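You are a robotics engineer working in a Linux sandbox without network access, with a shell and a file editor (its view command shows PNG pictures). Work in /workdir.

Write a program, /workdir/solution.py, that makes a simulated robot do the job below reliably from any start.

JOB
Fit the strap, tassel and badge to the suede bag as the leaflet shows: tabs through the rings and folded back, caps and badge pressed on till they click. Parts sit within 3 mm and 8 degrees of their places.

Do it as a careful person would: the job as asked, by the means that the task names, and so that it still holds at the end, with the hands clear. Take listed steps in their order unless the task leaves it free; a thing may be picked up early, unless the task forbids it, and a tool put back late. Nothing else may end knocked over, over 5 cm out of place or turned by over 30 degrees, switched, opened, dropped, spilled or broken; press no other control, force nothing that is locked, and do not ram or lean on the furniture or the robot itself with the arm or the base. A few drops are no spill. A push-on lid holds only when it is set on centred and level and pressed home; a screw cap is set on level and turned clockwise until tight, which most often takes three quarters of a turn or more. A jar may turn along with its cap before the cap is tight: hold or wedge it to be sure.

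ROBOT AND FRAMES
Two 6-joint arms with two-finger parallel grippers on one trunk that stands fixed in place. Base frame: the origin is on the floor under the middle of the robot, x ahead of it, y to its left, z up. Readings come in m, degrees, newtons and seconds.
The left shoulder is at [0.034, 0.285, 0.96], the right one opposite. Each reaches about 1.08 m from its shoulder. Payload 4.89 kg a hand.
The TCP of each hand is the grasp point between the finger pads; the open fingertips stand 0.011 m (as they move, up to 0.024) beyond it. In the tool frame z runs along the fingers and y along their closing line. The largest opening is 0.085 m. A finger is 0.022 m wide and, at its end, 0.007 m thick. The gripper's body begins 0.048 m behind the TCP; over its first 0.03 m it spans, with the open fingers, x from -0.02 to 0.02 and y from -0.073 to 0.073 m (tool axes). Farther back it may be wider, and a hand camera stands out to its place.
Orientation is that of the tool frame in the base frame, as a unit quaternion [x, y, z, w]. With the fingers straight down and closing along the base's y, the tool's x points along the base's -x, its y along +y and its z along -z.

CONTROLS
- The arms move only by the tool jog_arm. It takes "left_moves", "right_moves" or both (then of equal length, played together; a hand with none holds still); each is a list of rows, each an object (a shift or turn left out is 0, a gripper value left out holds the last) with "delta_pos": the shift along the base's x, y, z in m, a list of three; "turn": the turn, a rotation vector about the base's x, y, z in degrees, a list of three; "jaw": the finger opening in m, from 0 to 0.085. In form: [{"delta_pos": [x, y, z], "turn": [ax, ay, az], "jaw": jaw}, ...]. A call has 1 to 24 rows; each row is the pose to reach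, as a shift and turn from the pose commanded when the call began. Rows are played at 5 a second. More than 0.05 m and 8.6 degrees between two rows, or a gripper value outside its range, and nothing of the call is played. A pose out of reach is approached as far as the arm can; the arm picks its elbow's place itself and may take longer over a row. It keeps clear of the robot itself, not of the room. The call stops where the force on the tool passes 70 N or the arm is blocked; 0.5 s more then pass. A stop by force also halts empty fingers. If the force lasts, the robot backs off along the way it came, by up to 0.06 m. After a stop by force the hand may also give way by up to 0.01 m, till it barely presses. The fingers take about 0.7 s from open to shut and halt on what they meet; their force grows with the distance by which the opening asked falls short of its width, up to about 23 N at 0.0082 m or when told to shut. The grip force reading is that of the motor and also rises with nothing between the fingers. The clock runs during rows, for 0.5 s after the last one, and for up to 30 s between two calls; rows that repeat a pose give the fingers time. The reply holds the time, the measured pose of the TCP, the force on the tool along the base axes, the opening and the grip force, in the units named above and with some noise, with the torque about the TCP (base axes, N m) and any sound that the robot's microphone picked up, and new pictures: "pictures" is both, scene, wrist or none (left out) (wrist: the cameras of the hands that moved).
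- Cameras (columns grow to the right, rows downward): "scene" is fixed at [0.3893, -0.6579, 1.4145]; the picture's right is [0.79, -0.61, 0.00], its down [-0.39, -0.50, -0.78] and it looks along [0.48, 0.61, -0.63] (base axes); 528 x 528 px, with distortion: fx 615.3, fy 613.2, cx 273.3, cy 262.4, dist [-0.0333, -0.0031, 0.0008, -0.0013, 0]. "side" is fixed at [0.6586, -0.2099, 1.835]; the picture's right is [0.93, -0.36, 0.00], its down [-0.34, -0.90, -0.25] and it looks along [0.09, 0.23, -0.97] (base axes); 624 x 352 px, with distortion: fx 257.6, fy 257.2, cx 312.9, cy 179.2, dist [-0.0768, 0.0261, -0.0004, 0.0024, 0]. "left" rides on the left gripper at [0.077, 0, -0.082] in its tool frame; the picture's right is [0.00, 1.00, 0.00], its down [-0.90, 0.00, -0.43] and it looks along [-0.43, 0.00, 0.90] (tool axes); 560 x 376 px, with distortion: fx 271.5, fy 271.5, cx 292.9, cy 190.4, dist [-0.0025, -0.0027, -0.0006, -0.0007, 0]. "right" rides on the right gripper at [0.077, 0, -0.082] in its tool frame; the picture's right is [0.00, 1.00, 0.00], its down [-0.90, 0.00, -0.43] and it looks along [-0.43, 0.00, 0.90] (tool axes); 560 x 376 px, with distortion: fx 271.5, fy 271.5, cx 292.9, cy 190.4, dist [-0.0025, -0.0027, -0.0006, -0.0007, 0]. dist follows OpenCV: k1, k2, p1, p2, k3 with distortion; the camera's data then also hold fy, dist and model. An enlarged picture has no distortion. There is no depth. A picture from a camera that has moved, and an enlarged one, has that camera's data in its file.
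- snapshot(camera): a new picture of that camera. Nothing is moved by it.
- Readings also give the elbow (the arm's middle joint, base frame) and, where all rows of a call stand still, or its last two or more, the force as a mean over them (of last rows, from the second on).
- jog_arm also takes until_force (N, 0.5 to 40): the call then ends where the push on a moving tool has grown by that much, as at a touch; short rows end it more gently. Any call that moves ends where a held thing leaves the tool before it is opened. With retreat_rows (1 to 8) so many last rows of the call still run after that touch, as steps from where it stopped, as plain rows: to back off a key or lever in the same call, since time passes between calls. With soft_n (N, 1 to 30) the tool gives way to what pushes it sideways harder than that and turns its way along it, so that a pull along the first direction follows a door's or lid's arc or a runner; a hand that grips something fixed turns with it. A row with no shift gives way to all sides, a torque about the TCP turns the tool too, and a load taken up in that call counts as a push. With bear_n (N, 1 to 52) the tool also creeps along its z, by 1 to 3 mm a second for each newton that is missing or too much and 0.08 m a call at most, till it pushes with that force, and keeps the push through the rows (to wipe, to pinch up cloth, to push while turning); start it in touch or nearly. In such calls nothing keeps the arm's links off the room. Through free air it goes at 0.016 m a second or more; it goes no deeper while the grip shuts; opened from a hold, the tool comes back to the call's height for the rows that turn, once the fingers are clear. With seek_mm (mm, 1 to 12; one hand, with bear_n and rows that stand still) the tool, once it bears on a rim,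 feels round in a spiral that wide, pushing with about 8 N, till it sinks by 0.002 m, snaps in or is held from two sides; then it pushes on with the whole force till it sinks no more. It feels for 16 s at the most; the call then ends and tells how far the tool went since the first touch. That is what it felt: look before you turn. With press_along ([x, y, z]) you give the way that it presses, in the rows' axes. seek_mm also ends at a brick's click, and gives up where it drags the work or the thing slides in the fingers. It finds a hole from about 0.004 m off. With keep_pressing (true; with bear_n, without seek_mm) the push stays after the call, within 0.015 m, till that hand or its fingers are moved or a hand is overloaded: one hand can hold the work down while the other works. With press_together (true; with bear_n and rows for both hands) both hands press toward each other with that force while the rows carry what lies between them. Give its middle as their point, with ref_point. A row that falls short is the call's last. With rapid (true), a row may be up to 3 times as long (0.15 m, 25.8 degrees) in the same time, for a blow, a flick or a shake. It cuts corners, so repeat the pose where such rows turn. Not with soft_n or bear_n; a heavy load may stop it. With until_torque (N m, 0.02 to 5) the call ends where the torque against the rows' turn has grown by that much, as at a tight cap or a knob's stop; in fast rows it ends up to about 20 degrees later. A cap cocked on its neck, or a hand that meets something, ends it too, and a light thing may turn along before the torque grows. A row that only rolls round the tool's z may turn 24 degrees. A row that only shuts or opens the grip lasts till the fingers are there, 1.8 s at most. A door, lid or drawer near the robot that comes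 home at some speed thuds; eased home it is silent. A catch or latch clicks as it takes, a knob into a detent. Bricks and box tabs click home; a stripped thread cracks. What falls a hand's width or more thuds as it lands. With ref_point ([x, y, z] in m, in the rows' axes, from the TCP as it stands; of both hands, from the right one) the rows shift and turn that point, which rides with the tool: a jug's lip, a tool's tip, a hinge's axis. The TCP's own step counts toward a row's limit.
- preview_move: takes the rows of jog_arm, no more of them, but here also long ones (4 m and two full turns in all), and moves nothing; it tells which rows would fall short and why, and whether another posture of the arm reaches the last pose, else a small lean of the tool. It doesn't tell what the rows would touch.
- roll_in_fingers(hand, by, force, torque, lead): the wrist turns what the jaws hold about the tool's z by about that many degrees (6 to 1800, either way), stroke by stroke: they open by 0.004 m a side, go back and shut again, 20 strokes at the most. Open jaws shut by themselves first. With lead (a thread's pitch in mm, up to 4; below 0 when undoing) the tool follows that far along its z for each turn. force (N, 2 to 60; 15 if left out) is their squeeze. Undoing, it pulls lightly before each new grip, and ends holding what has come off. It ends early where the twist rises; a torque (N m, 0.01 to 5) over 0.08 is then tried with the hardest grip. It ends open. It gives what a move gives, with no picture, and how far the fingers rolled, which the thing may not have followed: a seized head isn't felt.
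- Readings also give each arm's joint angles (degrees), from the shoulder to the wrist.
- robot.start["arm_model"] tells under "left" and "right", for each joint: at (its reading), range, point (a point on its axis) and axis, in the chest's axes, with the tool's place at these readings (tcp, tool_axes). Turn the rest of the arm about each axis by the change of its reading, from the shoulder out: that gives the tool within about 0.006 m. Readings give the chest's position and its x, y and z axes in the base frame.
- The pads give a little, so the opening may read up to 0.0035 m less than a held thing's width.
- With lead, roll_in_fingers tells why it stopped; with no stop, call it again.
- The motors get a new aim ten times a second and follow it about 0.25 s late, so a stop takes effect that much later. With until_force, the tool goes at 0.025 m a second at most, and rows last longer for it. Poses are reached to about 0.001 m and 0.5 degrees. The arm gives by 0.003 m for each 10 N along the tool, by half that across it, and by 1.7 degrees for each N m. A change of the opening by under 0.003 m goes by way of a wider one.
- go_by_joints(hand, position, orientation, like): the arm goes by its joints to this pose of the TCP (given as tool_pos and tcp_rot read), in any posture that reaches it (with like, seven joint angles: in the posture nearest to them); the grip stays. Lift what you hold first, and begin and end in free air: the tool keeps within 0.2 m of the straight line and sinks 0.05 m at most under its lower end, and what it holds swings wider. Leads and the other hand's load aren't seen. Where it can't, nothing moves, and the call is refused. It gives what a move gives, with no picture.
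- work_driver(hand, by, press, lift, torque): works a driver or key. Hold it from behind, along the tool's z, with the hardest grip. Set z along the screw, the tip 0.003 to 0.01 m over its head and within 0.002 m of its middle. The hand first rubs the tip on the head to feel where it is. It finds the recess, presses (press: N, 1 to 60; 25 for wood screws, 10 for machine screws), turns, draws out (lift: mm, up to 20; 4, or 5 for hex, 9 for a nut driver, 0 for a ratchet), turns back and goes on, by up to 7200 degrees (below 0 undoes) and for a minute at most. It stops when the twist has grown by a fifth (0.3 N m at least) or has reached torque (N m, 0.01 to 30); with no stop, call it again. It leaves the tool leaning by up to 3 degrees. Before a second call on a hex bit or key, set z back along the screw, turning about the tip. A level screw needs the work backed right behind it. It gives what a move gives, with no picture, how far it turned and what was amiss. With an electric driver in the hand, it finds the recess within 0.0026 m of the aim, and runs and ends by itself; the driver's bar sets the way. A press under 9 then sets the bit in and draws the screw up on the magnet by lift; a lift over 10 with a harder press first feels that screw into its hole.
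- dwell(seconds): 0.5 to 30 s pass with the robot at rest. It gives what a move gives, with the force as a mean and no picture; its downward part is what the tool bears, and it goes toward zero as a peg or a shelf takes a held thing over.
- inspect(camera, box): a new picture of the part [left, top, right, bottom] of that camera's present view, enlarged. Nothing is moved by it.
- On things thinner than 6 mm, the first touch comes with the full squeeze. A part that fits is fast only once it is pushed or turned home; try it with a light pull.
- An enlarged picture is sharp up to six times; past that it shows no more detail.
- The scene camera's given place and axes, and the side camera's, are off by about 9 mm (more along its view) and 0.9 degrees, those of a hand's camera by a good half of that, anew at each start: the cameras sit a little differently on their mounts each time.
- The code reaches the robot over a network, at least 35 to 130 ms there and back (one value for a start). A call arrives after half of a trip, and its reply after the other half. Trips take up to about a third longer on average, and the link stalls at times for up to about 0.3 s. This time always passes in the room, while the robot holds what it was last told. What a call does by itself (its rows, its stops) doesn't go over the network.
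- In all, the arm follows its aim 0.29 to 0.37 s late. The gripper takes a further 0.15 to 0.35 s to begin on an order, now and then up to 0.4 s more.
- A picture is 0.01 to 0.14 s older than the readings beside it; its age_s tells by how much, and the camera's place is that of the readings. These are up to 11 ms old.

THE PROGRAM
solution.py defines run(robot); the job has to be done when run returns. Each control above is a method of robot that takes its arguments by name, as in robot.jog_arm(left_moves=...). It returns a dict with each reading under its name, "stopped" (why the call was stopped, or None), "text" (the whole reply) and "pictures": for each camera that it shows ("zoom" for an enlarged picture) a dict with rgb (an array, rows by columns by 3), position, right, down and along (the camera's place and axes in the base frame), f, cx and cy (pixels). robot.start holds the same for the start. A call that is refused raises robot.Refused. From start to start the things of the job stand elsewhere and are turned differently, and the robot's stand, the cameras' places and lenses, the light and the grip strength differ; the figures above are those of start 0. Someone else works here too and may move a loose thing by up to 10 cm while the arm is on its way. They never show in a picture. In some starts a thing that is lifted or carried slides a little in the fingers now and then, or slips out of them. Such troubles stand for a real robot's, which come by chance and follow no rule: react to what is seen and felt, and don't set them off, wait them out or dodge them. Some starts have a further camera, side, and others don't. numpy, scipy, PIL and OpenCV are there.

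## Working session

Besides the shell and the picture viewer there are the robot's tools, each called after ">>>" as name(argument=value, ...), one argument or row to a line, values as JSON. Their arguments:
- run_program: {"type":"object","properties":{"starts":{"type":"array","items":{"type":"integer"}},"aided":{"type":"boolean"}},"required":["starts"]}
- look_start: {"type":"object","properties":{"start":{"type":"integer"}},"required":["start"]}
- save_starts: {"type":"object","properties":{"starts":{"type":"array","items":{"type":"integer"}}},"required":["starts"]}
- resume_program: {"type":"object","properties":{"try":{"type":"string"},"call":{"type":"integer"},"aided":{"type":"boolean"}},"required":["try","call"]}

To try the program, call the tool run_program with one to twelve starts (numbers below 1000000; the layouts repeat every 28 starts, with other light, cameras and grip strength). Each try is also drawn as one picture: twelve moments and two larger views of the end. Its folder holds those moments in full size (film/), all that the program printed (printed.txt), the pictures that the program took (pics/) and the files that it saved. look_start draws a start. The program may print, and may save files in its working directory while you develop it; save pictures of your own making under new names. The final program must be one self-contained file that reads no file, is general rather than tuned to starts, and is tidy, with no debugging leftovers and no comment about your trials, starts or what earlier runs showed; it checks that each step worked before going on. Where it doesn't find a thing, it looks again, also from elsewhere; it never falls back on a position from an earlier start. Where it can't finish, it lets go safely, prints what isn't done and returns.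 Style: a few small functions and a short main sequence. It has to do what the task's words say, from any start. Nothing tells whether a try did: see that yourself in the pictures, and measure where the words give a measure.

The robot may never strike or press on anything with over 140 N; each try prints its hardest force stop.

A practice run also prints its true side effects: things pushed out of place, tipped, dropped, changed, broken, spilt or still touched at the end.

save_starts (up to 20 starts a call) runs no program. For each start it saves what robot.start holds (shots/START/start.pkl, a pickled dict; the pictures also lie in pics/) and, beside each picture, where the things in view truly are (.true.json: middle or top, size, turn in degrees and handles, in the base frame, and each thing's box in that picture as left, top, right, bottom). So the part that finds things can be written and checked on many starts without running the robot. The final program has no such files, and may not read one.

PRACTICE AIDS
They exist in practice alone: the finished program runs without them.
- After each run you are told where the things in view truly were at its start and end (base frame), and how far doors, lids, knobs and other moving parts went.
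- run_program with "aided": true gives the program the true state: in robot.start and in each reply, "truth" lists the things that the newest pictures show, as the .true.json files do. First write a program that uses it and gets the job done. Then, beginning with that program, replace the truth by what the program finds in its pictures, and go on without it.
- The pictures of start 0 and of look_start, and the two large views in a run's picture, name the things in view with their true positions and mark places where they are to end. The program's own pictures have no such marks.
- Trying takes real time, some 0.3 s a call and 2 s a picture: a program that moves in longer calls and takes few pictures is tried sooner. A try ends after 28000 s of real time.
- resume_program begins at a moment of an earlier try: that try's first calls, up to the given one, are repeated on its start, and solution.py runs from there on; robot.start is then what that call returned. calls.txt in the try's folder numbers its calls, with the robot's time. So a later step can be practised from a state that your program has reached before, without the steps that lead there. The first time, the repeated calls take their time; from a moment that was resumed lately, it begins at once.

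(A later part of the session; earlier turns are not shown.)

```bash
cd /workdir && cat src/d_vision.py src/e_bench.py
```

```text
# ---------------------------------------------------------------- pictures

EDGE_BINS = 12
# Middle and spread of each colour, in log(red / blue) and log(green / mean of red and blue).
COLOURS = {"table": (-0.27, 0.03, 0.11, 0.06), "suede": (0.85, 0.08, 0.2, 0.06), "wood": (0.63, 0.12, 0.2, 0.06),
           "leather": (0.44, -0.05, 0.3, 0.06), "brass": (1.16, 0.39, 0.4, 0.13), "red": (1.1, -0.36, 0.4, 0.13),
           "chrome": (0.03, 0.08, 0.17, 0.17)}


def fill_hull(image, pixels, value):
    cv2.fillConvexPoly(image, cv2.convexHull(pixels.clip(-2e4, 2e4).round().astype(np.int32)), value)
    return image


def edge_points(logs):
    """The edges of a picture, to a fraction of a pixel: their places, their normals' angles, their weights."""
    smooth = cv2.GaussianBlur(logs, (0, 0), 0.8)
    dx, dy = (cv2.Scharr(smooth, cv2.CV_32F, i, 1 - i, scale=1 / 32) for i in (1, 0))
    xx, yy, xy = (dx * dx).mean(2), (dy * dy).mean(2), (dx * dy).mean(2)
    strength = np.sqrt(np.hypot(xx - yy, 2 * xy))
    grain, halo = max(0.008, 3.5 * np.percentile(strength, 40)), 0.2 * cv2.dilate(strength, np.ones((9, 9)))
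    rows, columns = np.nonzero(strength > np.maximum(grain, halo))
    angles = np.arctan2(2 * xy[rows, columns], (xx - yy)[rows, columns]) / 2
    normals = np.column_stack([np.cos(angles), np.sin(angles)])
    places = np.column_stack([columns, rows])
    foot, before, peak, after, other_foot = (ndimage.map_coordinates(strength, (places + k * normals).T[::-1], order=1)
                                             for k in (-2.5, -1, 0, 1, 2.5))
    rise = peak - np.minimum(foot, other_foot)
    crest = (peak > before) & (peak >= after) & (np.minimum(before, after) > 0) & (rise > np.maximum(grain, 0.45 * peak))
    offset = (after - before)[crest] / (2 * (2 * peak - before - after)[crest])
    return places[crest] + offset[:, None] * normals[crest], angles[crest], 1 / (1 + (0.015 / rise[crest]) ** 2)


class View:
    """A picture from a hand's camera, with its edges and colours."""

    def __init__(self, hand, picture):
        self.hand = hand
        self.tool = hand.offset @ camera_pose(picture) @ inverse(MOUNT)
        self.focal, self.centre = picture["f"], np.array([picture["cx"], picture["cy"]]) - 0.5
        red, green, blue = cv2.split(cv2.blur(np.log(np.asarray(picture["rgb"], np.float32) + 6), (3, 3)))
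        self.tints = np.dstack([red - blue, green - (red + blue) / 2])
        self.size = red.shape[::-1]
        self.clear = self.clear_of_fingers(hand.width)
        self.maps = {}
        places, angles, weights = edge_points(np.log(np.asarray(picture["rgb"], np.float32) + 25))
        keep = self.sample(self.clear, places)
        self.weights = np.append(weights[keep], 0)
        self.index_edges(places[keep], angles[keep])

    @property
    def pose(self):
        return self.tool @ self.hand.mount

    def pixels(self, points):
        """Where points in the camera's frame are in the picture."""
        return self.centre + self.focal * points[..., :2] / np.maximum(points[..., 2:], 0.01)

    def project(self, points):
        return self.pixels(carry(inverse(self.pose), points))

    def cells(self, pixels):
        return tuple(np.clip(pixels[..., i] + 0.5, 0, self.size[i] - 1).astype(int) for i in (1, 0))

    def sample(self, image, pixels):
        return image[self.cells(pixels)]

    def clear_of_fingers(self, width):
        clear = np.zeros(self.size[::-1], np.uint8)
        clear[2:-2, 2:-2] = 1
        for finger in finger_sections(width, margin=0.0005):
            sections = self.pixels(carry(inverse(self.hand.mount), finger))
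            for pair in zip(sections, sections[1:]):
                fill_hull(clear, np.vstack(pair), 0)
        return clear > 0

    def index_edges(self, places, angles):
        """Notes for each pixel and direction the nearest edge, and for each edge its plane through the eye."""
        normals = np.column_stack([np.cos(angles), np.sin(angles)])
        planes = unit(np.column_stack([normals, -np.sum(normals * (places - self.centre), 1) / self.focal]))
        self.places = np.vstack([places, [1e4, 1e4]]).astype(np.float32)
        self.planes = np.vstack([planes, [0, 0, 0]]).astype(np.float32)
        self.nearest = np.full((EDGE_BINS, *self.clear.shape), -1, np.int32)
        for k in range(EDGE_BINS):
            chosen = np.flatnonzero(np.abs(np.sin(angles - k * np.pi / EDGE_BINS)) < 0.29)
            if len(chosen):
                numbers = np.full(self.clear.shape, -1, np.int32)
                numbers[self.cells(places[chosen])] = chosen
                labels = cv2.distanceTransformWithLabels(np.uint8(numbers < 0), cv2.DIST_L2, 5,
                                                         labelType=cv2.DIST_LABEL_PIXEL)[1]
                self.nearest[k] = numbers[numbers >= 0][labels - 1]

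    def colour(self, name):
        """How well each pixel has a colour, from 0 to 1."""
        if name not in self.maps:
            misfit = np.sum(((self.tints - self.hand.cast - COLOURS[name][:2]) / COLOURS[name][2:]) ** 2, -1)
            self.maps[name] = self.clear / (1 + (misfit / 1.5) ** 2)
        return self.maps[name]

    def match(self, shape, poses):
        """For a shape at each pose: its outline in the camera's frame, which samples of it are in sight,
        and for each the nearest edge's plane, weight and distance."""
        local = (inverse(self.pose) @ poses).astype(np.float32)
        axes, origin = local[:, :3, :3].transpose(0, 2, 1), local[:, None, :3, 3]
        rim, shown = shape.rim(-(origin @ local[:, :3, :3])[:, 0])
        rim, along = rim @ axes + origin, shape.along @ axes
        course = along[..., :2] * rim[..., 2:] - rim[..., :2] * along[..., 2:]
        bins = np.rint(np.arctan2(course[..., 0], -course[..., 1]) * EDGE_BINS / np.pi).astype(int) % EDGE_BINS
        pixels = self.pixels(rim)
        rows, columns = self.cells(pixels)
        edges = self.nearest[bins, rows, columns]
        apart = np.maximum(np.linalg.norm(self.places[edges] - pixels, axis=-1) - 1, 0) * np.abs(rim[..., 2]) / self.focal
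        planes = self.planes[edges]
        miss = np.maximum(apart, np.abs(np.sum(planes * rim, -1)))
        return rim, shown & self.clear[rows, columns], planes, self.weights[edges], miss


# ---------------------------------------------------------------- fitting shapes to pictures

def colour_likeness(shape, views, poses):
    """How well the colours at each pose are the shape's, from 0 to 1."""
    shares = []
    for colour, probes in shape.probes:
        points, normals = carry(poses, probes[:, :3]), probes[:, 3:6] @ poses[:, :3, :3].transpose(0, 2, 1)
        fitting, probed = 0.35, 0.5
        for view in views:
            pixels = view.project(points)
            in_sight = view.sample(view.clear, pixels) & (np.sum(normals * unit(view.pose[:3, 3] - points), -1) >= probes[:, 6])
            fitting = fitting + np.sum(in_sight * (1 - np.abs(view.sample(view.colour(colour), pixels) - probes[:, 7])), 1)
            probed = probed + in_sight.sum(1)
        shares.append(fitting / probed)
    return np.exp(np.mean(np.log(shares), 0))


def likeness(shape, views, poses, tolerance):
    """How well the pictures show a shape at each pose, from 0 to 1."""
    poses = np.reshape(poses, (-1, 4, 4))
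    if len(poses) > 200:
        return np.concatenate([likeness(shape, views, batch, tolerance) for batch in batches(poses, 200)])
    found, sought = 0.0, 0.0
    for view in views:
        _, shown, _, weights, miss = view.match(shape, poses)
        found = found + np.sum(shown * weights / (1 + (miss / tolerance) ** 2), 1)
        sought = sought + shown.sum(1) + 12 * shown.any(1)
    return found / np.maximum(sought, 1) * colour_likeness(shape, views, poses)


def settle(shape, views, poses, freedom, tolerances, axes=np.eye(4)):
    """Draws each pose to the nearest edges. freedom is how far it may well shift (m) and turn (degrees)
    along and about the given axes."""
    poses = np.array(poses, float).reshape(-1, 4, 4)
    basis = np.kron(np.eye(2), axes[:3, :3]) * [*freedom[:3], *np.radians(freedom[3:])]
    gone = np.zeros((len(poses), 6, 1))
    for tolerance in tolerances:
        stiffness, pull = np.tile(np.eye(6), (len(poses), 1, 1)), -gone
        for view in views:
            rim, shown, planes, weights, miss = view.match(shape, poses)
            normals, levers = planes @ view.pose[:3, :3].T, carry(view.pose, rim) - poses[:, None, :3, 3]
            slopes = np.concatenate([normals, np.cross(levers, normals)], -1) @ basis
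            weighted = slopes.transpose(0, 2, 1) * (shown * weights * (tolerance / (tolerance ** 2 + miss ** 2)) ** 2)[:, None]
            stiffness = stiffness + weighted @ slopes
            pull = pull - weighted @ np.sum(planes * rim, -1, keepdims=True)
        step = np.linalg.solve(stiffness, pull)
        gone += step
        twist = step[..., 0] @ basis.T
        poses[:, :3, :3] = Rotation.from_rotvec(twist[:, 3:]).as_matrix() @ poses[:, :3, :3]
        poses[:, :3, 3] += twist[:, :3]
    return poses


def search(shape, views, seeds, freedom, reach, tolerance, axes=np.eye(4)):
    """The likeness and pose of the best fit, from seeds that are off by up to reach."""
    poses = np.reshape(seeds, (-1, 4, 4))
    for keep, tolerances in zip((60, 20, 8), np.split(np.geomspace(reach, tolerance, 12), 3)):
        scores = likeness(shape, views, poses, tolerances[0])
        poses = settle(shape, views, poses[np.argsort(-scores)[:keep]], freedom, tolerances, axes)
    scores = likeness(shape, views, poses, tolerance)
    return scores.max(), poses[scores.argmax()]


def batches(items, size):
    return [items[first:first + size] for first in range(0, len(items), size)]


def scattered(poses, spread, step, heights=0.0):
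    """Copies of poses, shifted over a square."""
    span = np.arange(-spread, spread + step / 2, step)
    return every(shift(*grid(span, span, heights).T), poses)


# ---------------------------------------------------------------- the bench

CELL = 0.002
CELLS = np.stack(np.meshgrid(np.arange(0.4, 1.2, CELL), np.arange(-0.9, 0.9, CELL), TABLE, indexing="ij"), -1)[:, :, 0]
BOARD_CORNERS = grid([-0.1, 0.1], [-0.12, 0.12], 0)


def plan_pixels(points):
    """The columns and rows of points on a plan of the work area."""
    return (points[..., 1::-1] - CELLS[0, 0, 1::-1]) / CELL


def on_plan(plan, points):
    column, row = np.moveaxis(plan_pixels(points) + 0.5, -1, 0).astype(int)
    return plan[row.clip(0, plan.shape[0] - 1), column.clip(0, plan.shape[1] - 1)]


def pile(heights, points):
    """Raises a plan of heights to the top of a convex thing."""
    covered = fill_hull(np.zeros(heights.shape, np.uint8), plan_pixels(points), 1) > 0
    heights[covered] = np.maximum(heights[covered], points[:, 2].max())


def standing(top):
    """The corners of a thing's top, with those under them on the table."""
    return np.vstack([top, top * (1, 1, 0) + TABLE * UP])


def widened(plan, margin):
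    return cv2.dilate(plan, cv2.getStructuringElement(cv2.MORPH_ELLIPSE, (2 * round(margin / CELL) + 1,) * 2))


def depth_within(region):
    return cv2.distanceTransform(np.uint8(region), cv2.DIST_L2, 5) * CELL


def clearance(heights, poses, hull):
    """How far a thing at each pose is above a plan of heights."""
    poses = np.reshape(poses, (-1, 4, 4))
    lots = (carry(batch, hull) for batch in batches(poses, 500))
    return np.concatenate([[], *(np.min(points[..., 2] - on_plan(heights, points), 1) for points in lots)])


def colour_plan(views, colour, cells, hidden_by=()):
    """The most that any picture shows of a colour at each cell; -1 where none shows the cell."""
    plans = []
    for view in views:
        image = np.where(view.clear, view.colour(colour), -1).astype(np.float32)
        for points in hidden_by:
            fill_hull(image, view.project(points), -1)
        plans.append(view.sample(image, view.project(cells)))
    return np.max(plans, 0)


def best_stretch(votes):
    sums = np.cumsum(votes)
    end = np.argmax(sums - np.minimum.accumulate(sums))
    return slice(end - np.argmin(sums[end::-1]), end + 1)


class Bench:
    """The robot, and what it knows of the table and of the work on it."""

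    def __init__(self, robot):
        self.body = Body(robot)
        self.bag = self.board = self.tall = None
        self.table = self.clutter = np.zeros(CELLS.shape[:2], bool)
        self.folds = dict.fromkeys(TABS, 0.0)
        self.filled = []
        self.lead, self.duds = None, []    # where the part being fetched was last, and where none could be had

    def map_table(self, views):
        """Notes how far the table reaches and what else lies on it. What is broad, like the leaflet, is taken to be tall."""
        blue = colour_plan(views, "table", CELLS, [standing(carry(self.board, 1.04 * BOARD_CORNERS)), *self.bag_hulls()])
        votes = (blue >= 0) * (blue - 0.45)
        front = best_stretch(votes[:, np.abs(CELLS[0, :, 1]) < 0.55].sum(1)).start
        self.table = np.zeros_like(self.table)
        self.table[front:, best_stretch(votes[front:front + 150].sum(0))] = True
        other = (depth_within(self.table) > 0.006) & (blue >= 0) & (blue < 0.5)
        self.clutter = ndimage.binary_opening(other, np.ones((2, 2)))
        broad = np.float32(widened(np.uint8(depth_within(self.clutter) > 0.04), 0.07) * self.clutter)
        if broad.any():
            fill_hull(broad, plan_pixels(CELLS[broad > 0]), 1)
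        self.tall = TABLE + (2 * depth_within(broad)).clip(0, 0.3)

    def bag_hulls(self):
        return [standing(carry(self.bag, 1.04 * BAG_CORNERS)), *map(self.tab_hull, TABS)]

    def tab_hull(self, tab):
        return carry(self.bag @ tab.blade(self.folds[tab]), grid([-0.013, 0.013], [-0.006, 0.0014], [0, tab.length]))

    def ground(self):
        """A plan of the heights of what a part may lie on."""
        heights = np.full(CELLS.shape[:2], TABLE, np.float32)
        for corners in (BOARD_CORNERS, *(grid(*np.transpose(rail)) for rail in RAILS)):
            pile(heights, carry(self.board, corners))
        pile(heights, carry(self.bag, BAG_CORNERS))
        return heights

    def obstacles(self, margin, but=None):
        """A plan of the heights of what the hands must not strike."""
        heights = np.maximum(self.ground(), self.tall)
        for tab in TABS:
            pile(heights, self.tab_hull(tab))
            for stud in tab.studs:
                pile(heights, carry(self.bag @ stud, [STUD_TOP * UP]))
        for seat in self.filled:
            if seat is not but:
                pile(heights, carry(self.bag @ seat.pose, seat.part.hull * (1, 1, 1 if seat.tab is None else 0.3)))
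        return widened(heights, margin)

    def room(self):
        """A plan of how far bare table reaches round each cell."""
        return depth_within(self.table & ~self.clutter & (self.obstacles(0) < TABLE + 0.001))


# ---------------------------------------------------------------- getting about

def way_over(bench, hand, goal, headroom):
    """Rows to a pose in free air that pass over everything, no higher than they need be."""
    rows = np.array([hand.pose, *hand.route(goal, step=0.035)])
    hull = hand_hull(hand.width, 0.045)
    if hand.load:
        hull = np.vstack([hull, carry(inverse(hand.load.grip), hand.load.part.hull)])
    level = rows[:, 2, 3] + (headroom - clearance(bench.obstacles(0.03), rows, hull)).clip(0)
    rows = at_height(rows, np.minimum(np.maximum.accumulate(level), np.maximum.accumulate(level[::-1])[::-1]))
    rows[:, :3, 3] += (0.005 - hand.spare_reach(rows)).clip(0)[:, None] * 1.2 * unit((hand.base - rows[:, :3, 3]) * (1, 1, 0))
    return hand.route(*rows, goal)


def travel(bench, hand, goal, jaw=None, headroom=0.018):
    park(bench, [other for other in bench.body.hands if other is not hand and gap(other.pose, other.rest) > 0.03])
    expect_arrival(hand, bench.body.play({hand: way_over(bench, hand, goal, headroom)}, jaw), goal)


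def expect_arrival(hand, reply, goal):
    if hand.load and hand.width < hand.load.width - 0.004:
        raise Setback(f"the {hand.load.part.name} slipped out of the fingers")
    if reply["stopped"] or gap(hand.pose, goal) > 0.012:
        raise Setback(f"the {hand.side} hand did not get through: {reply['stopped']}")


def park(bench, hands):
    """Takes hands up and aside, where their cameras overlook the table."""
    if hands:
        bench.body.play({hand: hand.route(at_height(hand.pose, max(hand.pose[2, 3], 0.92)), hand.rest) for hand in hands}, WIDEST)


def viewpoint(bench, hand, point, distance, roll=None, lean=0):
    """A pose from which the hand's camera sees a point, as near to a roll of the wrist and a lean as may be."""
    leans, rolls, backs = grid(np.arange(0, 51, 5), np.arange(-160, 161, 20), distance + np.array([0, 0.04, 0.1, 0.2])).T
    along = pointing(bearing(point - hand.base), leans)[:, :3, 2]
    poses = hand.rolled(point - backs[:, None] * along, along, rolls)
    cost = np.abs(leans - lean) + 0.5 * np.abs(rolls - (hand.roll(hand.pose) if roll is None else roll)) + 400 * backs
    free = hand.reaches(poses, 0.012) & (clearance(bench.obstacles(0.02), poses, hand_hull(hand.width, WIDEST)) > 0.015)
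    return poses[np.argmin(cost + 1e4 * ~free)]
```

```bash
cd /workdir && cat src/f_finding.py src/g_handling.py
```

```text
# ---------------------------------------------------------------- finding the bag

FLAT, LOOSE, FREE = (0.01, 0.01, 0.0001, 0, 0, 10), (0.01, 0.01, 0.003, 6, 6, 10), (0.02, 0.02, 0.02, 3, 3, 5)
LEAST_LIKENESS = 0.3


def find_flat(shape, views, colour, z):
    """The likeness and pose of a large thing that lies level with its top at height z."""
    cells = CELLS[::8, ::8] + (z - TABLE) * UP
    plan = cv2.GaussianBlur(colour_plan(views, colour, cells).clip(0), (0, 0), 3)
    peaks = plan == ndimage.maximum_filter(plan, 7)
    middles = cells[peaks][np.argsort(-plan[peaks])[:3]]
    seeds = scattered(every(shift(*middles.T), turn(z=np.arange(0, 360, 12))), 0.06, 0.015)
    seeds = seeds[np.argsort(-colour_likeness(shape, views, seeds))[:200]]
    score, pose = max((search(shape, [view], seeds, (0.02, 0.02, 0.005, 0.5, 0.5, 10), 0.012, 0.001) for view in views),
                      key=lambda fit: fit[0] * likeness(shape, views, fit[1], 0.01)[0])
    return score, shift(*pose[:2, 3], z) @ turn(z=heading(pose))


def balance_colours(view):
    """Takes the camera's colour cast from the table."""
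    view.hand.cast = np.median(view.tints[(view.colour("table") > 0.15) & (view.tints[..., 0] < 0)], 0) - COLOURS["table"][:2]
    view.maps.clear()


def survey(bench):
    """Overlooks the table with both hands, and finds the bag and the board."""
    park(bench, bench.body.hands)
    views = [hand.look() for hand in bench.body.hands]
    for view in views:
        balance_colours(view)
    for hand in (*bench.body.hands, None):
        bag_score, bag = find_flat(BAG, views, "suede", BAG_TOP)
        board_score, board = find_flat(BOARD, views, "wood", BOARD_TOP)
        if min(bag_score, board_score) > LEAST_LIKENESS:
            bench.bag, bench.board = bag, board
            bench.map_table(views)
            return
        if hand:
            hand.move(shift(0.05, -0.25 * hand.sign) @ hand.rest)
            views.append(hand.look())
            park(bench, [hand])
    raise Setback("the bag or the board is not to be seen")


def calibrate(bench, hand):
    """Learns how the camera sits on the hand, from views of the bag with the wrist rolled three ways."""
    views, fits = [], []
    for roll, lean in ((-120, 0), (0, 20), (120, 0)):
        travel(bench, hand, viewpoint(bench, hand, carry(bench.bag, (0, 0.02, 0)), 0.14, roll, lean), WIDEST)
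        views.append(hand.look())
        fits.append(search(BAG, views[-1:], scattered(bench.bag, 0.016, 0.008, [-0.008, 0, 0.008]), FREE, 0.006, 0.0004))
    edges = [view.match(BAG, pose[None]) for view, (_, pose) in zip(views, fits)]
    points = [carry(inverse(pose) @ view.pose, rim[0]) for view, (_, pose), (rim, *_) in zip(views, fits, edges)]

    def poses(values):
        return MOUNT @ shift(*values[:3] / 100) @ turn(*values[3:6]), bench.bag @ shift(*values[6:8] / 10) @ turn(z=10 * values[8])

    def misses(values):
        mount, bag = poses(values)
        return np.concatenate([values, *(
            (np.sum(planes * carry(inverse(view.tool @ mount) @ bag, rim), -1) * weights / 0.001)[shown & (miss < 0.0006)]
            for view, rim, (_, shown, planes, weights, miss) in zip(views, points, edges))])

    before = hand.mount
    hand.mount, bag = poses(least_squares(misses, np.zeros(9)).x)
    if min(likeness(BAG, [view], bag, 0.0005)[0] / max(score, 0.4) for view, (score, _) in zip(views, fits)) < 0.75:
        hand.mount = before
        raise Setback("the views of the bag do not agree")
    bench.bag = bag


def track_bag(bench, view):
    """Brings the bag's pose and the folds of its tabs up to date."""
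    score, pose = search(BAG, [view], scattered(bench.bag, 0.006, 0.006), (0.01, 0.01, 0, 0, 0, 3), 0.004, 0.0004)
    if score < 0.8 * LEAST_LIKENESS:
        raise Setback("the bag is not where it was")
    bench.bag = pose


def measure_fold(bench, view, tab):
    folds = np.arange(-28, 91, 1.0)
    bench.folds[tab] = folds[np.argmax(likeness(tab.shape, [view], bench.bag @ tab.blade(folds), 0.0005))]
    return bench.folds[tab]


# ---------------------------------------------------------------- finding parts

def size_of(part):
    return 2 * np.linalg.norm(part.hull, axis=1).max()


def lying_poses(part, points, rests):
    """For each point of the ground, the poses in which a part may lie over it."""
    yaws = turn(z=np.arange(0, 360, 45 if part is CAP else 18))
    return every(shift(*np.transpose(points)), yaws, rests, inverse(part.heart))


def spots(bench, view, part):
    """Points of the ground where a picture may show a loose part, the likeliest first."""
    cells = np.dstack([CELLS[..., :2], bench.ground()])
    on_bag = cells[..., 2] > RAIL_TOP + 0.01
    plans = [colour_plan([view], part.colour, cells + 0.007 * UP, hulls) for hulls in ([], bench.bag_hulls())]
    plan = cv2.GaussianBlur(np.where(on_bag, *plans).clip(0), (0, 0), 1.7)
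    plan -= cv2.morphologyEx(plan, cv2.MORPH_OPEN, np.ones((17, 17)))
    plan *= bench.table & (bench.tall < TABLE + 0.01) & (CELLS[..., 0] < 1.1)
    if part is CAP:
        plan *= widened(colour_plan([view], "red", cells + 0.007 * UP), 0.008) < 0.5
    for seat in bench.filled:
        fill_hull(plan, plan_pixels(carry(bench.bag @ seat.pose, 1.4 * seat.part.hull)), 0)
    ridge = (plan > 0.12) & (plan > 0.9 * widened(plan, 0.006))
    points = thinned(cells[ridge][np.argsort(-plan[ridge])], 0.007)[:240]
    if not len(points):
        return points
    scores = likeness(part.shape, [view], lying_poses(part, points, part.rests), 0.002).reshape(len(points), -1).max(1)
    return points[np.argsort(-scores * np.sqrt(on_plan(plan, points)) / (1 + on_plan(on_bag, points)))]


def thinned(points, spacing):
    chosen = []
    while len(points):
        chosen.append(points[0])
        points = beyond(points, points[0], spacing)
    return np.reshape(chosen, (-1, 3))


def beyond(points, middle, radius):
    return points[np.linalg.norm((points - middle)[:, :2], axis=1) > radius]


def sharpness(view, point):
    """How closely the edges of a picture can be expected to fit."""
    return max(0.0002, np.linalg.norm(view.pose[:3, 3] - point) / view.focal)


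def refit(part, views, poses, freedom, spread=0.003):
    """The likeness and pose of a part that lies about as given."""
    seeds = scattered(poses, spread, 0.0015)
    return search(part.shape, views, seeds, freedom, 0.0015, sharpness(views[-1], seeds[0, :3, 3]))


def evidence(part, views, fit):
    """A fit counts for more, the more of the part's outline it accounts for."""
    score, pose = fit
    return score * np.sqrt(sum(view.match(part.shape, pose[None])[1].sum() for view in views))


def fit_lying(part, views, points):
    """The likeness and pose of a part that lies in any way over one of some points of the ground."""
    fits = []
    for rest in part.rests:
        rough = search(part.shape, views, lying_poses(part, points, rest), FLAT, 0.003, 0.001)[1]
        reverse = shift(*rough[:3, 3]) @ turn(z=180) @ shift(*-rough[:3, 3]) @ rough
        fits += [refit(part, views, pose, FLAT) for pose in (rough, reverse)]
    score, pose = max(fits, key=lambda fit: evidence(part, views, fit))
    askew = refit(part, views, every(pose, turn(*grid([-10, 0, 10], [-14, 0, 14], 0).T)), LOOSE, 0.0015)
    return askew if part is not CAP and askew[0] > 1.15 * score else (score, pose)


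def sightings(bench, hand, part):
    """Yields the pose of each loose part of a kind that the hand's camera shows from where it is."""
    points = spots(bench, hand.look(), part)
    for dud in bench.duds:
        points = beyond(points, dud, 0.012)
    for _ in range(6):
        if not len(points):
            return
        near = points[np.linalg.norm(points - points[0], axis=1) < 0.4 * size_of(part)]
        score, pose = fit_lying(part, [hand.look(points[0], 0.03 + 1.5 * size_of(part))], near)
        points = beyond(points, points[0], 0.005 + 0.25 * size_of(part))
        if score > 0.8 * LEAST_LIKENESS:
            points = beyond(points, (pose @ part.heart)[:3, 3], 0.01 + 0.25 * size_of(part))
            yield pose


def lookouts(bench, part):
    """The hands and poses from which to look for a part, the most promising first."""
    if bench.lead:
        hand, point = bench.lead
        yield hand, viewpoint(bench, hand, point, 0.1)
    for hand in bench.body.hands[::1 if part is RING else -1]:
        yield hand, hand.rest
        for x, y, lean in ((0.74, 0.1, 5), (0.74, 0.56, 5), (0.88, 0.3, 10)):
            yield hand, shift(x, y * hand.sign, 1.08) @ pointing(0, lean)


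def locate(bench, part):
    """A hand that sees a loose part of a kind, and about how that part lies."""
    for hand, lookout in lookouts(bench, part):
        travel(bench, hand, lookout, WIDEST)
        for pose in sightings(bench, hand, part):
            return hand, pose
    bench.duds.clear()
    raise Setback(f"no loose {part.name} is to be seen")


def close_views(bench, hand, part, pose):
    """Yields a growing list of close views of a part, each from another side."""
    views, roll = [], hand.roll(hand.pose)
    while True:
        travel(bench, hand, viewpoint(bench, hand, pose[:3, 3], 0.07 + 0.4 * size_of(part), roll), 0.06)
        views.append(hand.look(pose[:3, 3], 0.035 + size_of(part)))
        yield views
        roll = hand.roll(hand.pose) - np.copysign(90, hand.roll(hand.pose))


def examine(bench, hand, part, pose):
    """The pose of a part as close views show it; one is enough if it plainly lies face up."""
    heart = (pose @ part.heart)[:3, 3]
    points = heart + grid([-0.005, 0, 0.005], [-0.005, 0, 0.005], 0)
    points[:, 2] = on_plan(bench.ground(), points)
    for views in close_views(bench, hand, part, pose):
        score, pose = fit_lying(part, views, points)
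        if score < 0.8 * LEAST_LIKENESS:
            bench.duds.append(heart)
            raise Setback(f"the {part.name} is not where it seemed to be")
        if len(views) > 1 or (tilt(pose) < 1 and score > 0.45):
            bench.lead = hand, heart
            return pose


# ---------------------------------------------------------------- taking and putting down

# A part in the fingers: the tool's pose in the part's frame, and the opening.
Load = namedtuple("Load", "part grip width")
LEANS = np.array([-60, -52, -44, -36, -28, -21, -14, -7, 0, 7, 14, 21, 28, 36, 44, 52, 60])
JAW_PLAY = 0.016


def loads_for(hand, pose, part, hold):
    """The grips of one hold that are within reach and give the pads enough to bear on, with their costs."""
    frame = pose @ hold.frame
    slope = np.degrees(np.arcsin(frame[2, 1].clip(-1, 1)))
    lean, offset, depth = np.tile(grid(LEANS, np.arange(-8, 9, 2) / 1000, np.array([0, 1, 2, 3, 4, 6, 9]) / 1000).T, 2)
    side = np.repeat([0, 180], len(lean) // 2)
    tips = shift(*frame[:3, 3]) @ turn(z=heading(frame)) @ turn(x=slope) @ pointing(side, lean) @ shift(offset, 0, depth)
    across, _, beyond_tip = carry(inverse(tips) @ frame, hold.contact).T
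    cover = np.mean(np.clip(-np.maximum(np.abs(across) - 0.0105, beyond_tip) / 0.001 + 0.5, 0, 1), 0)
    tools = tips @ shift(z=-tip_length(hold.width))
    costs = (0.012 * np.abs(lean) + 2 * (1 - cover) + 25 * np.abs(offset) + 0.025 * abs(slope) + 5 * hold.width
             + 0.0006 * np.abs(hand.roll(tools) - hand.roll(hand.pose)))
    fit = (cover > 0.4) & hand.reaches(tools) & hand.reaches(raised(tools, 0.03)) & (abs(slope) < 42)
    return inverse(pose) @ tools[fit], costs[fit]


def ways_to_hold(bench, hand, part, pose, but=None):
    """The costs and loads of the ways in which a hand can take a part as it lies, the best first."""
    tight, roomy = bench.obstacles(0.002, but), bench.obstacles(0.006, but)
    ways = []
    for hold in part.holds:
        grips, costs = loads_for(hand, pose, part, hold)
        hull = hand_hull(hold.width, hold.width + JAW_PLAY)
        free = clearance(tight, pose @ grips, hull) > 0.0006
        costs = costs[free] + 0.4 * (clearance(roomy, pose @ grips[free], hull) < 0.0006)
        ways += [(cost, Load(part, grip, hold.width)) for cost, grip in zip(costs, grips[free])]
    return sorted(ways, key=lambda way: way[0])


def way_to_seat(bench, hand, seat, pose, ways):
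    """The best load with which the hand can also bring the part to its seat, and the part's pose on the bag."""
    places = every(seat.pose, seat.part.twins)
    tight, roomy = bench.obstacles(0.002, seat), bench.obstacles(0.006, seat)
    for batch in batches(ways, 150):
        grips = np.array([load.grip for _, load in batch])
        tools = bench.bag @ places @ grips[:, None]
        costs = np.array([cost for cost, _ in batch])[:, None] + 0.0006 * np.abs(hand.roll(tools) - hand.roll(pose @ grips)[:, None])
        if seat.tab:
            costs = costs + 0.5 * (grips[:, None, 1, 0] > 0)
        fit = hand.reaches(tools, 0.01) & hand.reaches(raised(tools, 0.08 if seat.tab else 0.02), 0.01)
        hull = hand_hull(batch[0][1].width, batch[0][1].width + 0.01)
        for heights, price in ((tight, np.inf), (roomy, 0.4)):
            costs[fit] += np.where(clearance(heights, tools[fit], hull) < 0, price, 0)
        costs[~fit] = np.inf
        if np.isfinite(costs).any():
            way, twin = np.unravel_index(costs.argmin(), costs.shape)
            return batch[way][1], places[twin]
    return None, None


def take(bench, hand, pose, load):
    """Closes the fingers on a part, after a last look from just above it."""
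    part = load.part
    travel(bench, hand, raised(pose @ load.grip, 0.03), load.width + JAW_PLAY, 0.07 if part is RING else 0.018)
    score, pose = refit(part, [hand.look(pose[:3, 3], 0.035 + size_of(part))], pose, (0.01, 0.01, 0, 0, 0, 1))
    if score < 0.6 * LEAST_LIKENESS:
        raise Setback(f"the {part.name} is no longer where it was")
    goal = pose @ load.grip
    hand.move(raised(goal, 0.018), goal, goal, step=0.005, until_force=5)
    if gap(hand.pose, goal) > 0.003:
        raise Setback(f"something keeps the fingers from the {part.name}")
    hand.set_jaw(0)
    if not -0.003 < hand.width - load.width < 0.003:
        raise Setback(f"the fingers did not close on the {part.name} as meant")
    ahead, _, deeper = (inverse(goal) @ hand.pose)[:3, 3]
    hand.load = load._replace(grip=load.grip @ shift(ahead, 0, deeper))


def release(hand, play=JAW_PLAY):
    """Opens the fingers and draws them back."""
    hand.set_jaw(min(WIDEST, hand.width + play))
    hand.load = None
    hand.move(raised(hand.pose @ shift(z=-0.022), 0.004), step=0.012)


def check_grip(hand, view):
    """Measures how the part sits in the fingers."""
    part, pose = hand.load.part, view.tool @ inverse(hand.load.grip)
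    slid = view.tool @ every(shift(*grid(np.arange(-6, 7, 1.5) / 1000, 0, [-0.003, 0, 0.003]).T), inverse(hand.load.grip))
    firm = search(part.shape, [view], pose, (0.001, 0.0003, 0.00005, 0.1, 0.3, 0.3), 0.001, 0.0002, view.tool)
    loose = search(part.shape, [view], slid, (0.003, 0.0003, 0.002, 1, 5, 1), 0.002, 0.0002, view.tool)
    score, pose = loose if loose[0] > 1.2 * firm[0] else firm
    if score < 0.5 * LEAST_LIKENESS:
        raise Setback(f"the {part.name} does not sit well in the fingers")
    hand.load = hand.load._replace(grip=inverse(pose) @ view.tool)


def free_spot(bench, hand, part, pose):
    """A point of bare table near a part and well within reach."""
    wish = carry(pose, (0, -0.06, 0)) if part is RING else pose[:3, 3]
    stretch = np.linalg.norm((CELLS - hand.base)[..., :2], axis=-1)
    cost = np.linalg.norm(CELLS - wish, axis=-1) + 2 * (stretch - 0.84).clip(0) - 5 * bench.room().clip(0, 0.055)
    return CELLS.reshape(-1, 3)[cost.argmin()]


def way_to_right(bench, hand, pose, ways):
    """A load and a pose to put the part down in, as nearly face up as the hand can turn it at one go."""
    part, ways = ways[0][1].part, ways[:3000]
    grips = np.array([load.grip for _, load in ways])
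    angles = np.arange(-170, 181, 10)
    attitudes = np.concatenate([turn(x=angles), turn(y=angles)])
    ups, hull = attitudes[:, 2, :3].T, hand_hull(ways[0][1].width, ways[0][1].width + JAW_PLAY)
    sole = np.min(part.hull @ ups, 0)
    drop = (sole - np.vstack([np.min(carry(batch, hull) @ ups, 1) for batch in batches(grips, 200)])).clip(0)
    lean = np.degrees(np.arccos(np.clip(-grips[:, :3, 2] @ ups, -1, 1)))
    costs = (np.array([cost for cost, _ in ways])[:, None] + 0.01 * lean + 150 * drop + 100 * (lean > 62)
             + np.interp(tilt(attitudes), [0, 25, 180], [0, 0.3, 12]))
    spot, heights = free_spot(bench, hand, part, pose), bench.obstacles(0.008)
    yaws = np.array(sorted(range(-180, 180, 10), key=abs))[:13 if part is RING else None]
    for way, attitude in zip(*np.unravel_index(np.argsort(costs, None)[:1500], costs.shape)):
        lift = drop[way, attitude] - sole[attitude] + 0.001
        places = raised(shift(*spot), lift) @ turn(z=heading(pose) + yaws) @ attitudes[attitude]
        places = places[hand.reaches(places @ grips[way], 0.015)]
        places = places[clearance(heights, places @ grips[way], hull) > 0.0005]
        if len(places):
            return ways[way][1], places[0]
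    raise Setback(f"there is no way to lay the {part.name} down better")


def put_down(bench, hand, place):
    goal = place @ hand.load.grip
    travel(bench, hand, raised(goal, 0.012))
    hand.move(goal, goal, step=0.004, until_force=4)
    bench.lead = hand, place[:3, 3]
    release(hand)


def fetch(bench, seat):
    """Finds a part for a seat, lays it face up if need be and picks it up. Returns the hand and the part's pose on the bag."""
    for _ in range(5):
        hand, pose = locate(bench, seat.part)
        pose = examine(bench, hand, seat.part, pose)
        ways = ways_to_hold(bench, hand, seat.part, pose)
        if not ways:
            bench.duds.append(pose[:3, 3])
            raise Setback(f"the fingers cannot get at the {seat.part.name}")
        load, place = way_to_seat(bench, hand, seat, pose, ways if tilt(pose) < 45 else [])
        if load:
            take(bench, hand, pose, load)
            return hand, place
        load, place = way_to_right(bench, hand, pose, ways)
        take(bench, hand, pose, load)
        put_down(bench, hand, place)
    raise Setback(f"the {seat.part.name} will not lie face up")
```

```bash
cd /workdir && cat src/h_layout.py src/i_steps.py dev/trace.py build.sh
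```

```text
# ---------------------------------------------------------------- laying the bag out

COARSE = CELLS[2::5, 2::5]


def shortfall(bench, bags):
    """By how much the hands fall short of the seats, with the bag at each pose."""
    left, right = bench.body.hands
    needs = [(left, seat.pose @ shift(0, 0.015, 0.1), 0) for seat in RING_SEATS]
    needs += [(right, raised(seat.pose, 0.04), 14) for seat in CAP_SEATS]
    needs += [(right, raised(seat.pose, 0.1), 0) for seat in (TASSEL_SEAT, BADGE_SEAT)]
    spare = [hand.spare_reach(shift(*np.moveaxis((bags @ pose)[..., :3, 3], -1, 0)) @ pointing(30, lean)) for hand, pose, lean in needs]
    return (0.02 - np.min(spare, 0)).clip(0)


def covered(plan, yaw):
    """The sum of a plan under the bag, for the bag at each coarse cell."""
    outline = fill_hull(np.zeros((41, 41), np.float32), carry(turn(z=yaw), BAG_CORNERS)[:, 1::-1] * 100 + 20, 1)
    return cv2.filter2D(cv2.blur(np.float32(plan), (5, 5))[2::5, 2::5], -1, outline, borderType=cv2.BORDER_REPLICATE)


def bag_path(bench, goal_yaw):
    """The cost and the poses of the bag's way to a yaw and into reach that disturbs least."""
    start_yaw = heading(bench.bag)
    yaws = np.pad(np.linspace(start_yaw, goal_yaw, int(abs(goal_yaw - start_yaw) / 7.5) + 2), 4, "edge")
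    board = fill_hull(np.zeros(bench.table.shape, np.float32), plan_pixels(carry(bench.board, BOARD_CORNERS)), 1)
    things = np.float32(bench.clutter + 3 * board + 10 * (bench.tall > TABLE))
    in_the_way = widened(things, 0.008) + 5 * depth_within(~bench.table)
    crowded = 10 * in_the_way + 1.5 * widened(np.float32(bench.clutter), 0.04)
    places = shift(*np.moveaxis(COARSE, -1, 0)) @ shift(z=BAG_TOP - TABLE)
    stretch = (0.03 - np.max([hand.spare_reach(places @ pointing(0)) for hand in bench.body.hands], 0)).clip(0)
    strides = 0.3 * np.sum(np.mgrid[-3:4, -3:4] ** 2, 0)
    apart = gap(places, bench.bag)
    totals = [np.where(apart == apart.min(), 0, 1e9)]
    for yaw in yaws[1:]:
        totals.append(ndimage.grey_erosion(totals[-1], structure=-strides) + covered(in_the_way, yaw) + 1000 * stretch)
    final = totals.pop() + covered(crowded, goal_yaw) + 1e5 * shortfall(bench, places @ turn(z=goal_yaw))
    cells = [np.array(np.unravel_index(final.argmin(), final.shape))]
    for total in reversed(totals):
        row, column = cells[0]
        before = np.pad(total, 3, constant_values=1e9)[row:row + 7, column:column + 7] + strides
        cells.insert(0, cells[0] - 3 + np.unravel_index(before.argmin(), before.shape))
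    middles = ndimage.uniform_filter1d(COARSE[tuple(np.transpose(cells))], 3, 0, mode="nearest")
    return final.min() + 2 * abs(wrapped(goal_yaw)), shift(*(middles - middles[0] + bench.bag[:3, 3]).T) @ turn(z=yaws)


def tab_pinch(bench, path):
    """The hand and its poses for leading the bag by the middle tab along as much of a path as it can."""
    pinch = MIDDLE_TAB.blade(np.clip(bench.folds[MIDDLE_TAB], -25, 25)) @ shift(z=0.015)
    options = []
    for hand, (side, lean, sideways) in itertools.product(bench.body.hands, grid([0, 180], [0, 15, -15, 30, -30], [0, 15, -15])):
        poses = path @ shift(*pinch[:3, 3]) @ turn(x=sideways) @ pointing(side, lean) @ shift(z=-0.017)
        fit = hand.reaches(raised(poses, 0.05)) & (np.abs(np.diff(hand.roll(poses), prepend=hand.roll(poses[0]))) < 50)
        count = np.cumprod(fit).sum()
        options.append((50 * count - abs(lean) - 3 * abs(sideways) + 20 * hand.spare_reach(poses).min(), hand, poses[:count]))
    return max(options, key=lambda option: option[0])[1:]


def lead_bag(bench, path):
    """Takes most of the bag's weight by its middle tab and slides it along a path."""
    hand, poses = tab_pinch(bench, path)
    if len(poses) < 2:
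        raise Setback("the bag is out of reach")
    travel(bench, hand, raised(poses[0], 0.05), 0.036)
    track_bag(bench, hand.look())
    if gap(bench.bag, path[0]) > 0.006:
        raise Setback("the bag has been moved")
    expect_arrival(hand, hand.move(poses[0], until_force=8), poses[0])
    hand.set_jaw(0)
    reply = hand.move(*raised(poses, 0.0085), poses[-1], poses[-1])
    release(hand, 0.03)
    if reply["stopped"]:
        raise Setback(f"the bag did not follow: {reply['stopped']}")


def lay_out_bag(bench):
    """Turns the bag's top toward the strap's side, within reach of both hands."""
    for moves in range(4):
        survey(bench)
        if abs(heading(bench.bag) - 5) < 22 and shortfall(bench, bench.bag) < (0.008 if moves else 0.001):
            return
        goals = [yaw + whole for yaw in (-10, 0, 20) for whole in (-360, 0, 360) if abs(yaw + whole - heading(bench.bag)) < 250]
        lead_bag(bench, min((bag_path(bench, goal) for goal in goals), key=lambda plan: plan[0])[1])
    raise Setback("the bag is still not laid out")


# ---------------------------------------------------------------- the steps of the leaflet

def heard_click(reply):
    return "heard: click" in reply["text"] or "heard: snap" in reply["text"]


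def over_seat(bench, hand, place, along=0.0, above=0.0):
    """The tool's pose that holds the part so far along and above its place on the bag."""
    return bench.bag @ place @ shift(0, along, above) @ hand.load.grip


def thread(bench, seat):
    """Lowers a ring over its tab, and bends the tab half over so that the ring stays at its root."""
    hand, place = fetch(bench, seat)
    tab = seat.tab
    if seat.part is RING:
        travel(bench, hand, over_seat(bench, hand, place, 0.16, 0.09), headroom=0.07)
    travel(bench, hand, over_seat(bench, hand, place, 0.015, tab.length + 0.02), headroom=0.012)
    view = hand.look(carry(bench.bag @ tab.root, (0, 0.02, 0.03)), 0.2)
    track_bag(bench, view)
    check_grip(hand, view)
    fold = np.radians(measure_fold(bench, view, tab))
    back, top = tab.length * np.sin(fold) + 0.004, tab.length * np.cos(fold)
    low = min(0.5 * tab.length, top - 0.008)
    hand.move(*[over_seat(bench, hand, place, -back, top + 0.014)] * 2, step=0.015)
    way = [(-back, top + 0.002), (-low * np.tan(fold) - 0.004, low), (-low - 0.011, low), (-low, low), (-0.004, 0.004), (0, 0.001)]
    goals = [over_seat(bench, hand, place, *point) for point in way]
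    expect_arrival(hand, hand.move(*goals, goals[-1], step=0.005, until_force=6), goals[-1])
    release(hand)
    bench.folds[tab] = 45
    bench.filled.append(seat)
    bench.lead = None


def fold(bench, seat):
    """Folds a tab back over its studs with the fingertips, till it clicks."""
    tab, hand = seat.tab, bench.body.left if seat.part is RING else bench.body.right
    radius = np.mean([gap(at_height(tab.root, 0), stud) for stud in tab.studs])

    def tips(along, above):
        return shift(*carry(bench.bag @ tab.root, (0, along, above + tip_length(0.009)))) @ pointing(heading(bench.bag) + 90)

    travel(bench, hand, tips(0.02, tab.length + 0.02), 0.009)
    view = hand.look()
    track_bag(bench, view)
    lean = np.sin(np.radians(measure_fold(bench, view, tab)))
    behind = 0.018 - min(tab.length * lean, radius * lean)
    hand.move(tips(behind, tab.length + 0.01), tips(behind, radius + 0.004), step=0.02)
    reply = hand.move(tips(min(behind, 0), radius), tips(-0.7 * radius, 0.6 * radius), tips(-radius, 0.008), tips(-radius, -0.003),
                      step=0.004, until_force=9)
    hand.move(tips(-radius, 0.035))
    if not heard_click(reply):
        raise Setback("the tab did not click")
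    bench.folds[tab] = 90


def press_on(bench, seat):
    """Sets a cap or the badge on its place and presses it home."""
    hand, place = fetch(bench, seat)
    travel(bench, hand, over_seat(bench, hand, place, above=0.02))
    hand.move(*[over_seat(bench, hand, place, above=0.018)] * 2)
    track_bag(bench, hand.look())
    check_grip(hand, hand.look(carry(bench.bag @ place, 0.01 * UP), 0.02 + size_of(seat.part)))
    hand.move(*[over_seat(bench, hand, place, above=0.007)] * 2, step=0.006)
    reply = hand.move(over_seat(bench, hand, place, above=0.006), over_seat(bench, hand, place, above=-0.008), step=0.0015, until_force=14)
    if not heard_click(reply):
        hand.move(raised(hand.pose, 0.006))
        reply = bench.body.play({hand: [hand.pose] * 6}, bear_n=22, seek_mm=3, press_along=[0, 0, -1])
    release(hand, 0.01)
    if not heard_click(reply):
        raise Setback(f"the {seat.part.name} did not click")
    bench.filled.append(seat)
    bench.lead = None


def let_go(bench):
    """Puts down what the hands hold and takes them clear."""
    for hand in bench.body.hands:
        if hand.load and hand.width > hand.load.width - 0.004:
            part, pose = hand.load.part, hand.pose @ inverse(hand.load.grip)
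            sole = carry(pose, part.hull)[:, 2].min()
            put_down(bench, hand, shift(*free_spot(bench, hand, part, pose) - (*pose[:2, 3], sole)) @ pose)
        elif gap(hand.pose, hand.rest) > 0.03:
            release(hand)
    park(bench, bench.body.hands)


def attempt(bench, name, step, *arguments):
    """Takes a step, and again after a fresh look round if it does not work out."""
    for number in range(5):
        try:
            if number:
                let_go(bench)
                survey(bench)
            step(bench, *arguments)
            return True
        except Setback as setback:
            print(f"{name}: {setback}")
    return False


def steps(bench):
    def each(verb, step, seats):
        return [(f"{verb} the {seat.tab.name if step is fold else seat.name}", step, seat) for seat in seats]

    return [("find the bag", survey),
            *((f"gauge the {hand.side} camera", calibrate, hand) for hand in bench.body.hands),
            ("lay out the bag", lay_out_bag),
            *each("hang", thread, RING_SEATS), *each("fold", fold, RING_SEATS), *each("press on", press_on, CAP_SEATS[:4]),
            *each("hang", thread, [TASSEL_SEAT]), *each("fold", fold, [TASSEL_SEAT]),
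            *each("press on", press_on, [CAP_SEATS[4], BADGE_SEAT])]


def run(robot):
    bench = Bench(robot)
    to_do = steps(bench)
    while to_do and attempt(bench, *to_do[0]):
        to_do.pop(0)
    attempt(bench, "take the hands clear", let_go)
    print("Not done: " + "; ".join(name for name, *_ in to_do) if to_do else "Strap, tassel and badge are fitted.")

# ---- dev only
import time, pickle, re, functools, traceback, builtins
np.set_printoptions(precision=4,suppress=True,linewidth=200)
class Dev: pass
D=Dev(); D.f=open('trace.txt','w'); D.n=0; D.t=0; D.truth=[]; D.known={}; D.views=[]; D.stack=[]; D.t0=time.time(); D.bench=None
def log(*a): builtins.print(f'{D.n} t{D.t:.0f}',' '*len(D.stack),*a,file=D.f,flush=True)
def print(*a): builtins.print(f'[{D.n} t{D.t:.0f}]',*a); log('!!',*a)
def mm(v): return '('+' '.join(f'{1000*x:.1f}' for x in v)+')'
def ps(P): return f'{mm(P[:3,3])}y{heading(P):.1f}t{tilt(P):.0f}'
def fmt(r):
    if isinstance(r,np.ndarray) and r.shape==(4,4): return ps(r)
    if isinstance(r,Load): return f'Load[{mm(r.grip[:3,3])} z{r.grip[:3,2].round(2)} x{r.grip[:3,0].round(1)} w{r.width}]'
    if isinstance(r,Hand): return r.side
    if isinstance(r,(Seat,Tab,Part)): return r.name
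    if isinstance(r,(float,np.floating)): return f'{r:.3f}'
    if isinstance(r,tuple): return ' '.join(map(fmt,r))
    if isinstance(r,(list,np.ndarray)): return f'n={len(r)}'
    return '' if r is None or isinstance(r,(Bench,View,Shape)) else str(r)[:40]
class Spy:
    def __init__(s,robot): s._r=robot; s.start=robot.start; s.Refused=robot.Refused; D.truth=robot.start.get('truth',[])
    def __getattr__(s,name):
        def f(**k):
            r=getattr(s._r,name)(**k); D.n+=1; D.t=r.get('t',D.t); D.truth=r.get('truth',D.truth)
            if 't' in r:
                ex=[re.sub(r'the force on the tool changed.*','F',l)[:110] for l in r['text'].split('\n') if not l.startswith(('left_','right_','chest','t:','left joints','right joints'))]
                for h in ('left','right'):
                    if h+'_moves' in k and (ex or len(k)>1 or len(k[h+'_moves'])==1): log('.',h[0],mm(r[h+'_tool_pos']),'F',r[h+'_contact_force'],'w',r[h+'_width'],*ex)
            return r
        return f
def tpose(t): return shift(*t['centre'])@turn(z=t.get('yaw',0))
def tbag():
    for t in D.truth:
        if 'bag' in t['name']: D.known['bag']=at_height(tpose(t)@shift(y=-0.005),BAG_TOP)
    return D.known.get('bag')
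def tnear(name,p):
    c=[t for t in D.truth if name in t['name']]
    if not c: return ''
    t=min(c,key=lambda t:np.linalg.norm(t['centre']-p)); return f"TRUE d{mm(t['centre']-p)}y{t.get('yaw')}t{t.get('tilt')}"
def trel(*names):
    B=D.bench.bag if D.bench.bag is not None else tbag()
    if B is None: return ''
    o=[]
    for t in D.truth:
        q=carry(inverse(B),t['centre'])
        if any(n in t['name'] for n in names) and np.abs(q).max()<0.2: o.append(f"{t['name'][:9]} {t['now']}" if 'now' in t else f"{t['name'].split()[-1]} {mm(q)}y{wrapped(t.get('yaw',0)-heading(B)):.0f}t{t.get('tilt')}")
    return 'TRUE '+'; '.join(o) if o else ''
def traced(name,enter=False,extra=None):
    fn=globals()[name]
    @functools.wraps(fn)
    def g(*a,**k):
        if enter: log('>',name,*map(fmt,a))
        D.stack.append(name)
        try: r=fn(*a,**k)
        finally: D.stack.pop()
        if not enter or extra or r is not None: log(name,fmt(r),extra(r,*a) if extra else '')
        return r
    globals()[name]=g
_look=Hand.look
def look(self,*a):
    v=_look(self,*a); log('look',self.side[0],'pic',len(D.views))
    D.views.append(dict(n=D.n,side=self.side,tool=v.tool,focal=v.focal,centre=v.centre,width=self.width,mount=self.mount,cast=self.cast,stack=list(D.stack),truth=D.truth,bag=D.bench.bag,board=D.bench.board,load=self.load and (self.load.part.name,self.load.grip))); return v
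Hand.look=look
_search=search
def search(*a,**k):
    r=_search(*a,**k)
    if D.stack and D.stack[-1] in('check_grip','track_bag','calibrate','take','seat_error'): log('search',f'{r[0]:.2f}',ps(inverse(a[1][0].tool)@r[1]) if D.stack[-1]=='check_grip' else ps(r[1]))
    return r
def install():
    G=globals(); state=lambda r,b,*a: trel('ring','tab','tassel','cap','badge')
    for n,e,x in (('survey',False,lambda r,b: ps(b.bag)+trel('bag')),('calibrate',False,lambda r,b,h: mm((inverse(MOUNT)@h.mount)[:3,3])+ps(b.bag)+trel('bag')),
        ('lead_bag',True,lambda r,b,p:'goal '+ps(p[-1])),('track_bag',False,lambda r,b,v:trel('bag')),('measure_fold',False,lambda *a:trel('tab')),
        ('fit_lying',False,lambda r,p,*a:tnear(p.name,r[1][:3,3])),('examine',False,None),('ways_to_hold',False,None),('way_to_seat',False,None),('way_to_right',False,None),('take',True,None),
        ('check_grip',False,lambda r,h,v:tnear(h.load.part.name,(v.tool@inverse(h.load.grip))[:3,3])),('put_down',True,None),('let_go',True,None),
        ('thread',True,state),('fold',True,state),('press_on',True,state),('seat_error',False,state),('adjust',True,state)):
        if n in G: traced(n,e,x)
    _init=Bench.__init__
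    def init(self,robot): _init(self,robot); D.bench=self
    Bench.__init__=init
    _attempt=attempt
    def att(bench,name,*a):
        pickle.dump(dict(name=name,hands={h.side:(h.mount,h.cast,h.offset,{k:v for k,v in h.lens.items()}) for h in bench.body.hands},bag=bench.bag,folds=list(bench.folds.values()),filled=[s.name for s in bench.filled]),open(f'state{D.n}.pkl','wb'))
        log('=====',name)
        if D.stop and D.stop in name: return False
        return _attempt(bench,name,*a)
    G['attempt']=att
D.stop=None; D.main=run
def run(robot):
    install()
    try: D.main(Spy(robot))
    except Exception: print(traceback.format_exc()[-900:])
    finally: pickle.dump(D.views,open('views.pkl','wb')); print('real',round(time.time()-D.t0),'pics',len(D.views))
#!/bin/sh
cd /workdir; cat src/*.py "$@" > solution.py; python -c "import ast;ast.parse(open('solution.py').read())"; python -m pyflakes solution.py 2>/dev/null | head
```

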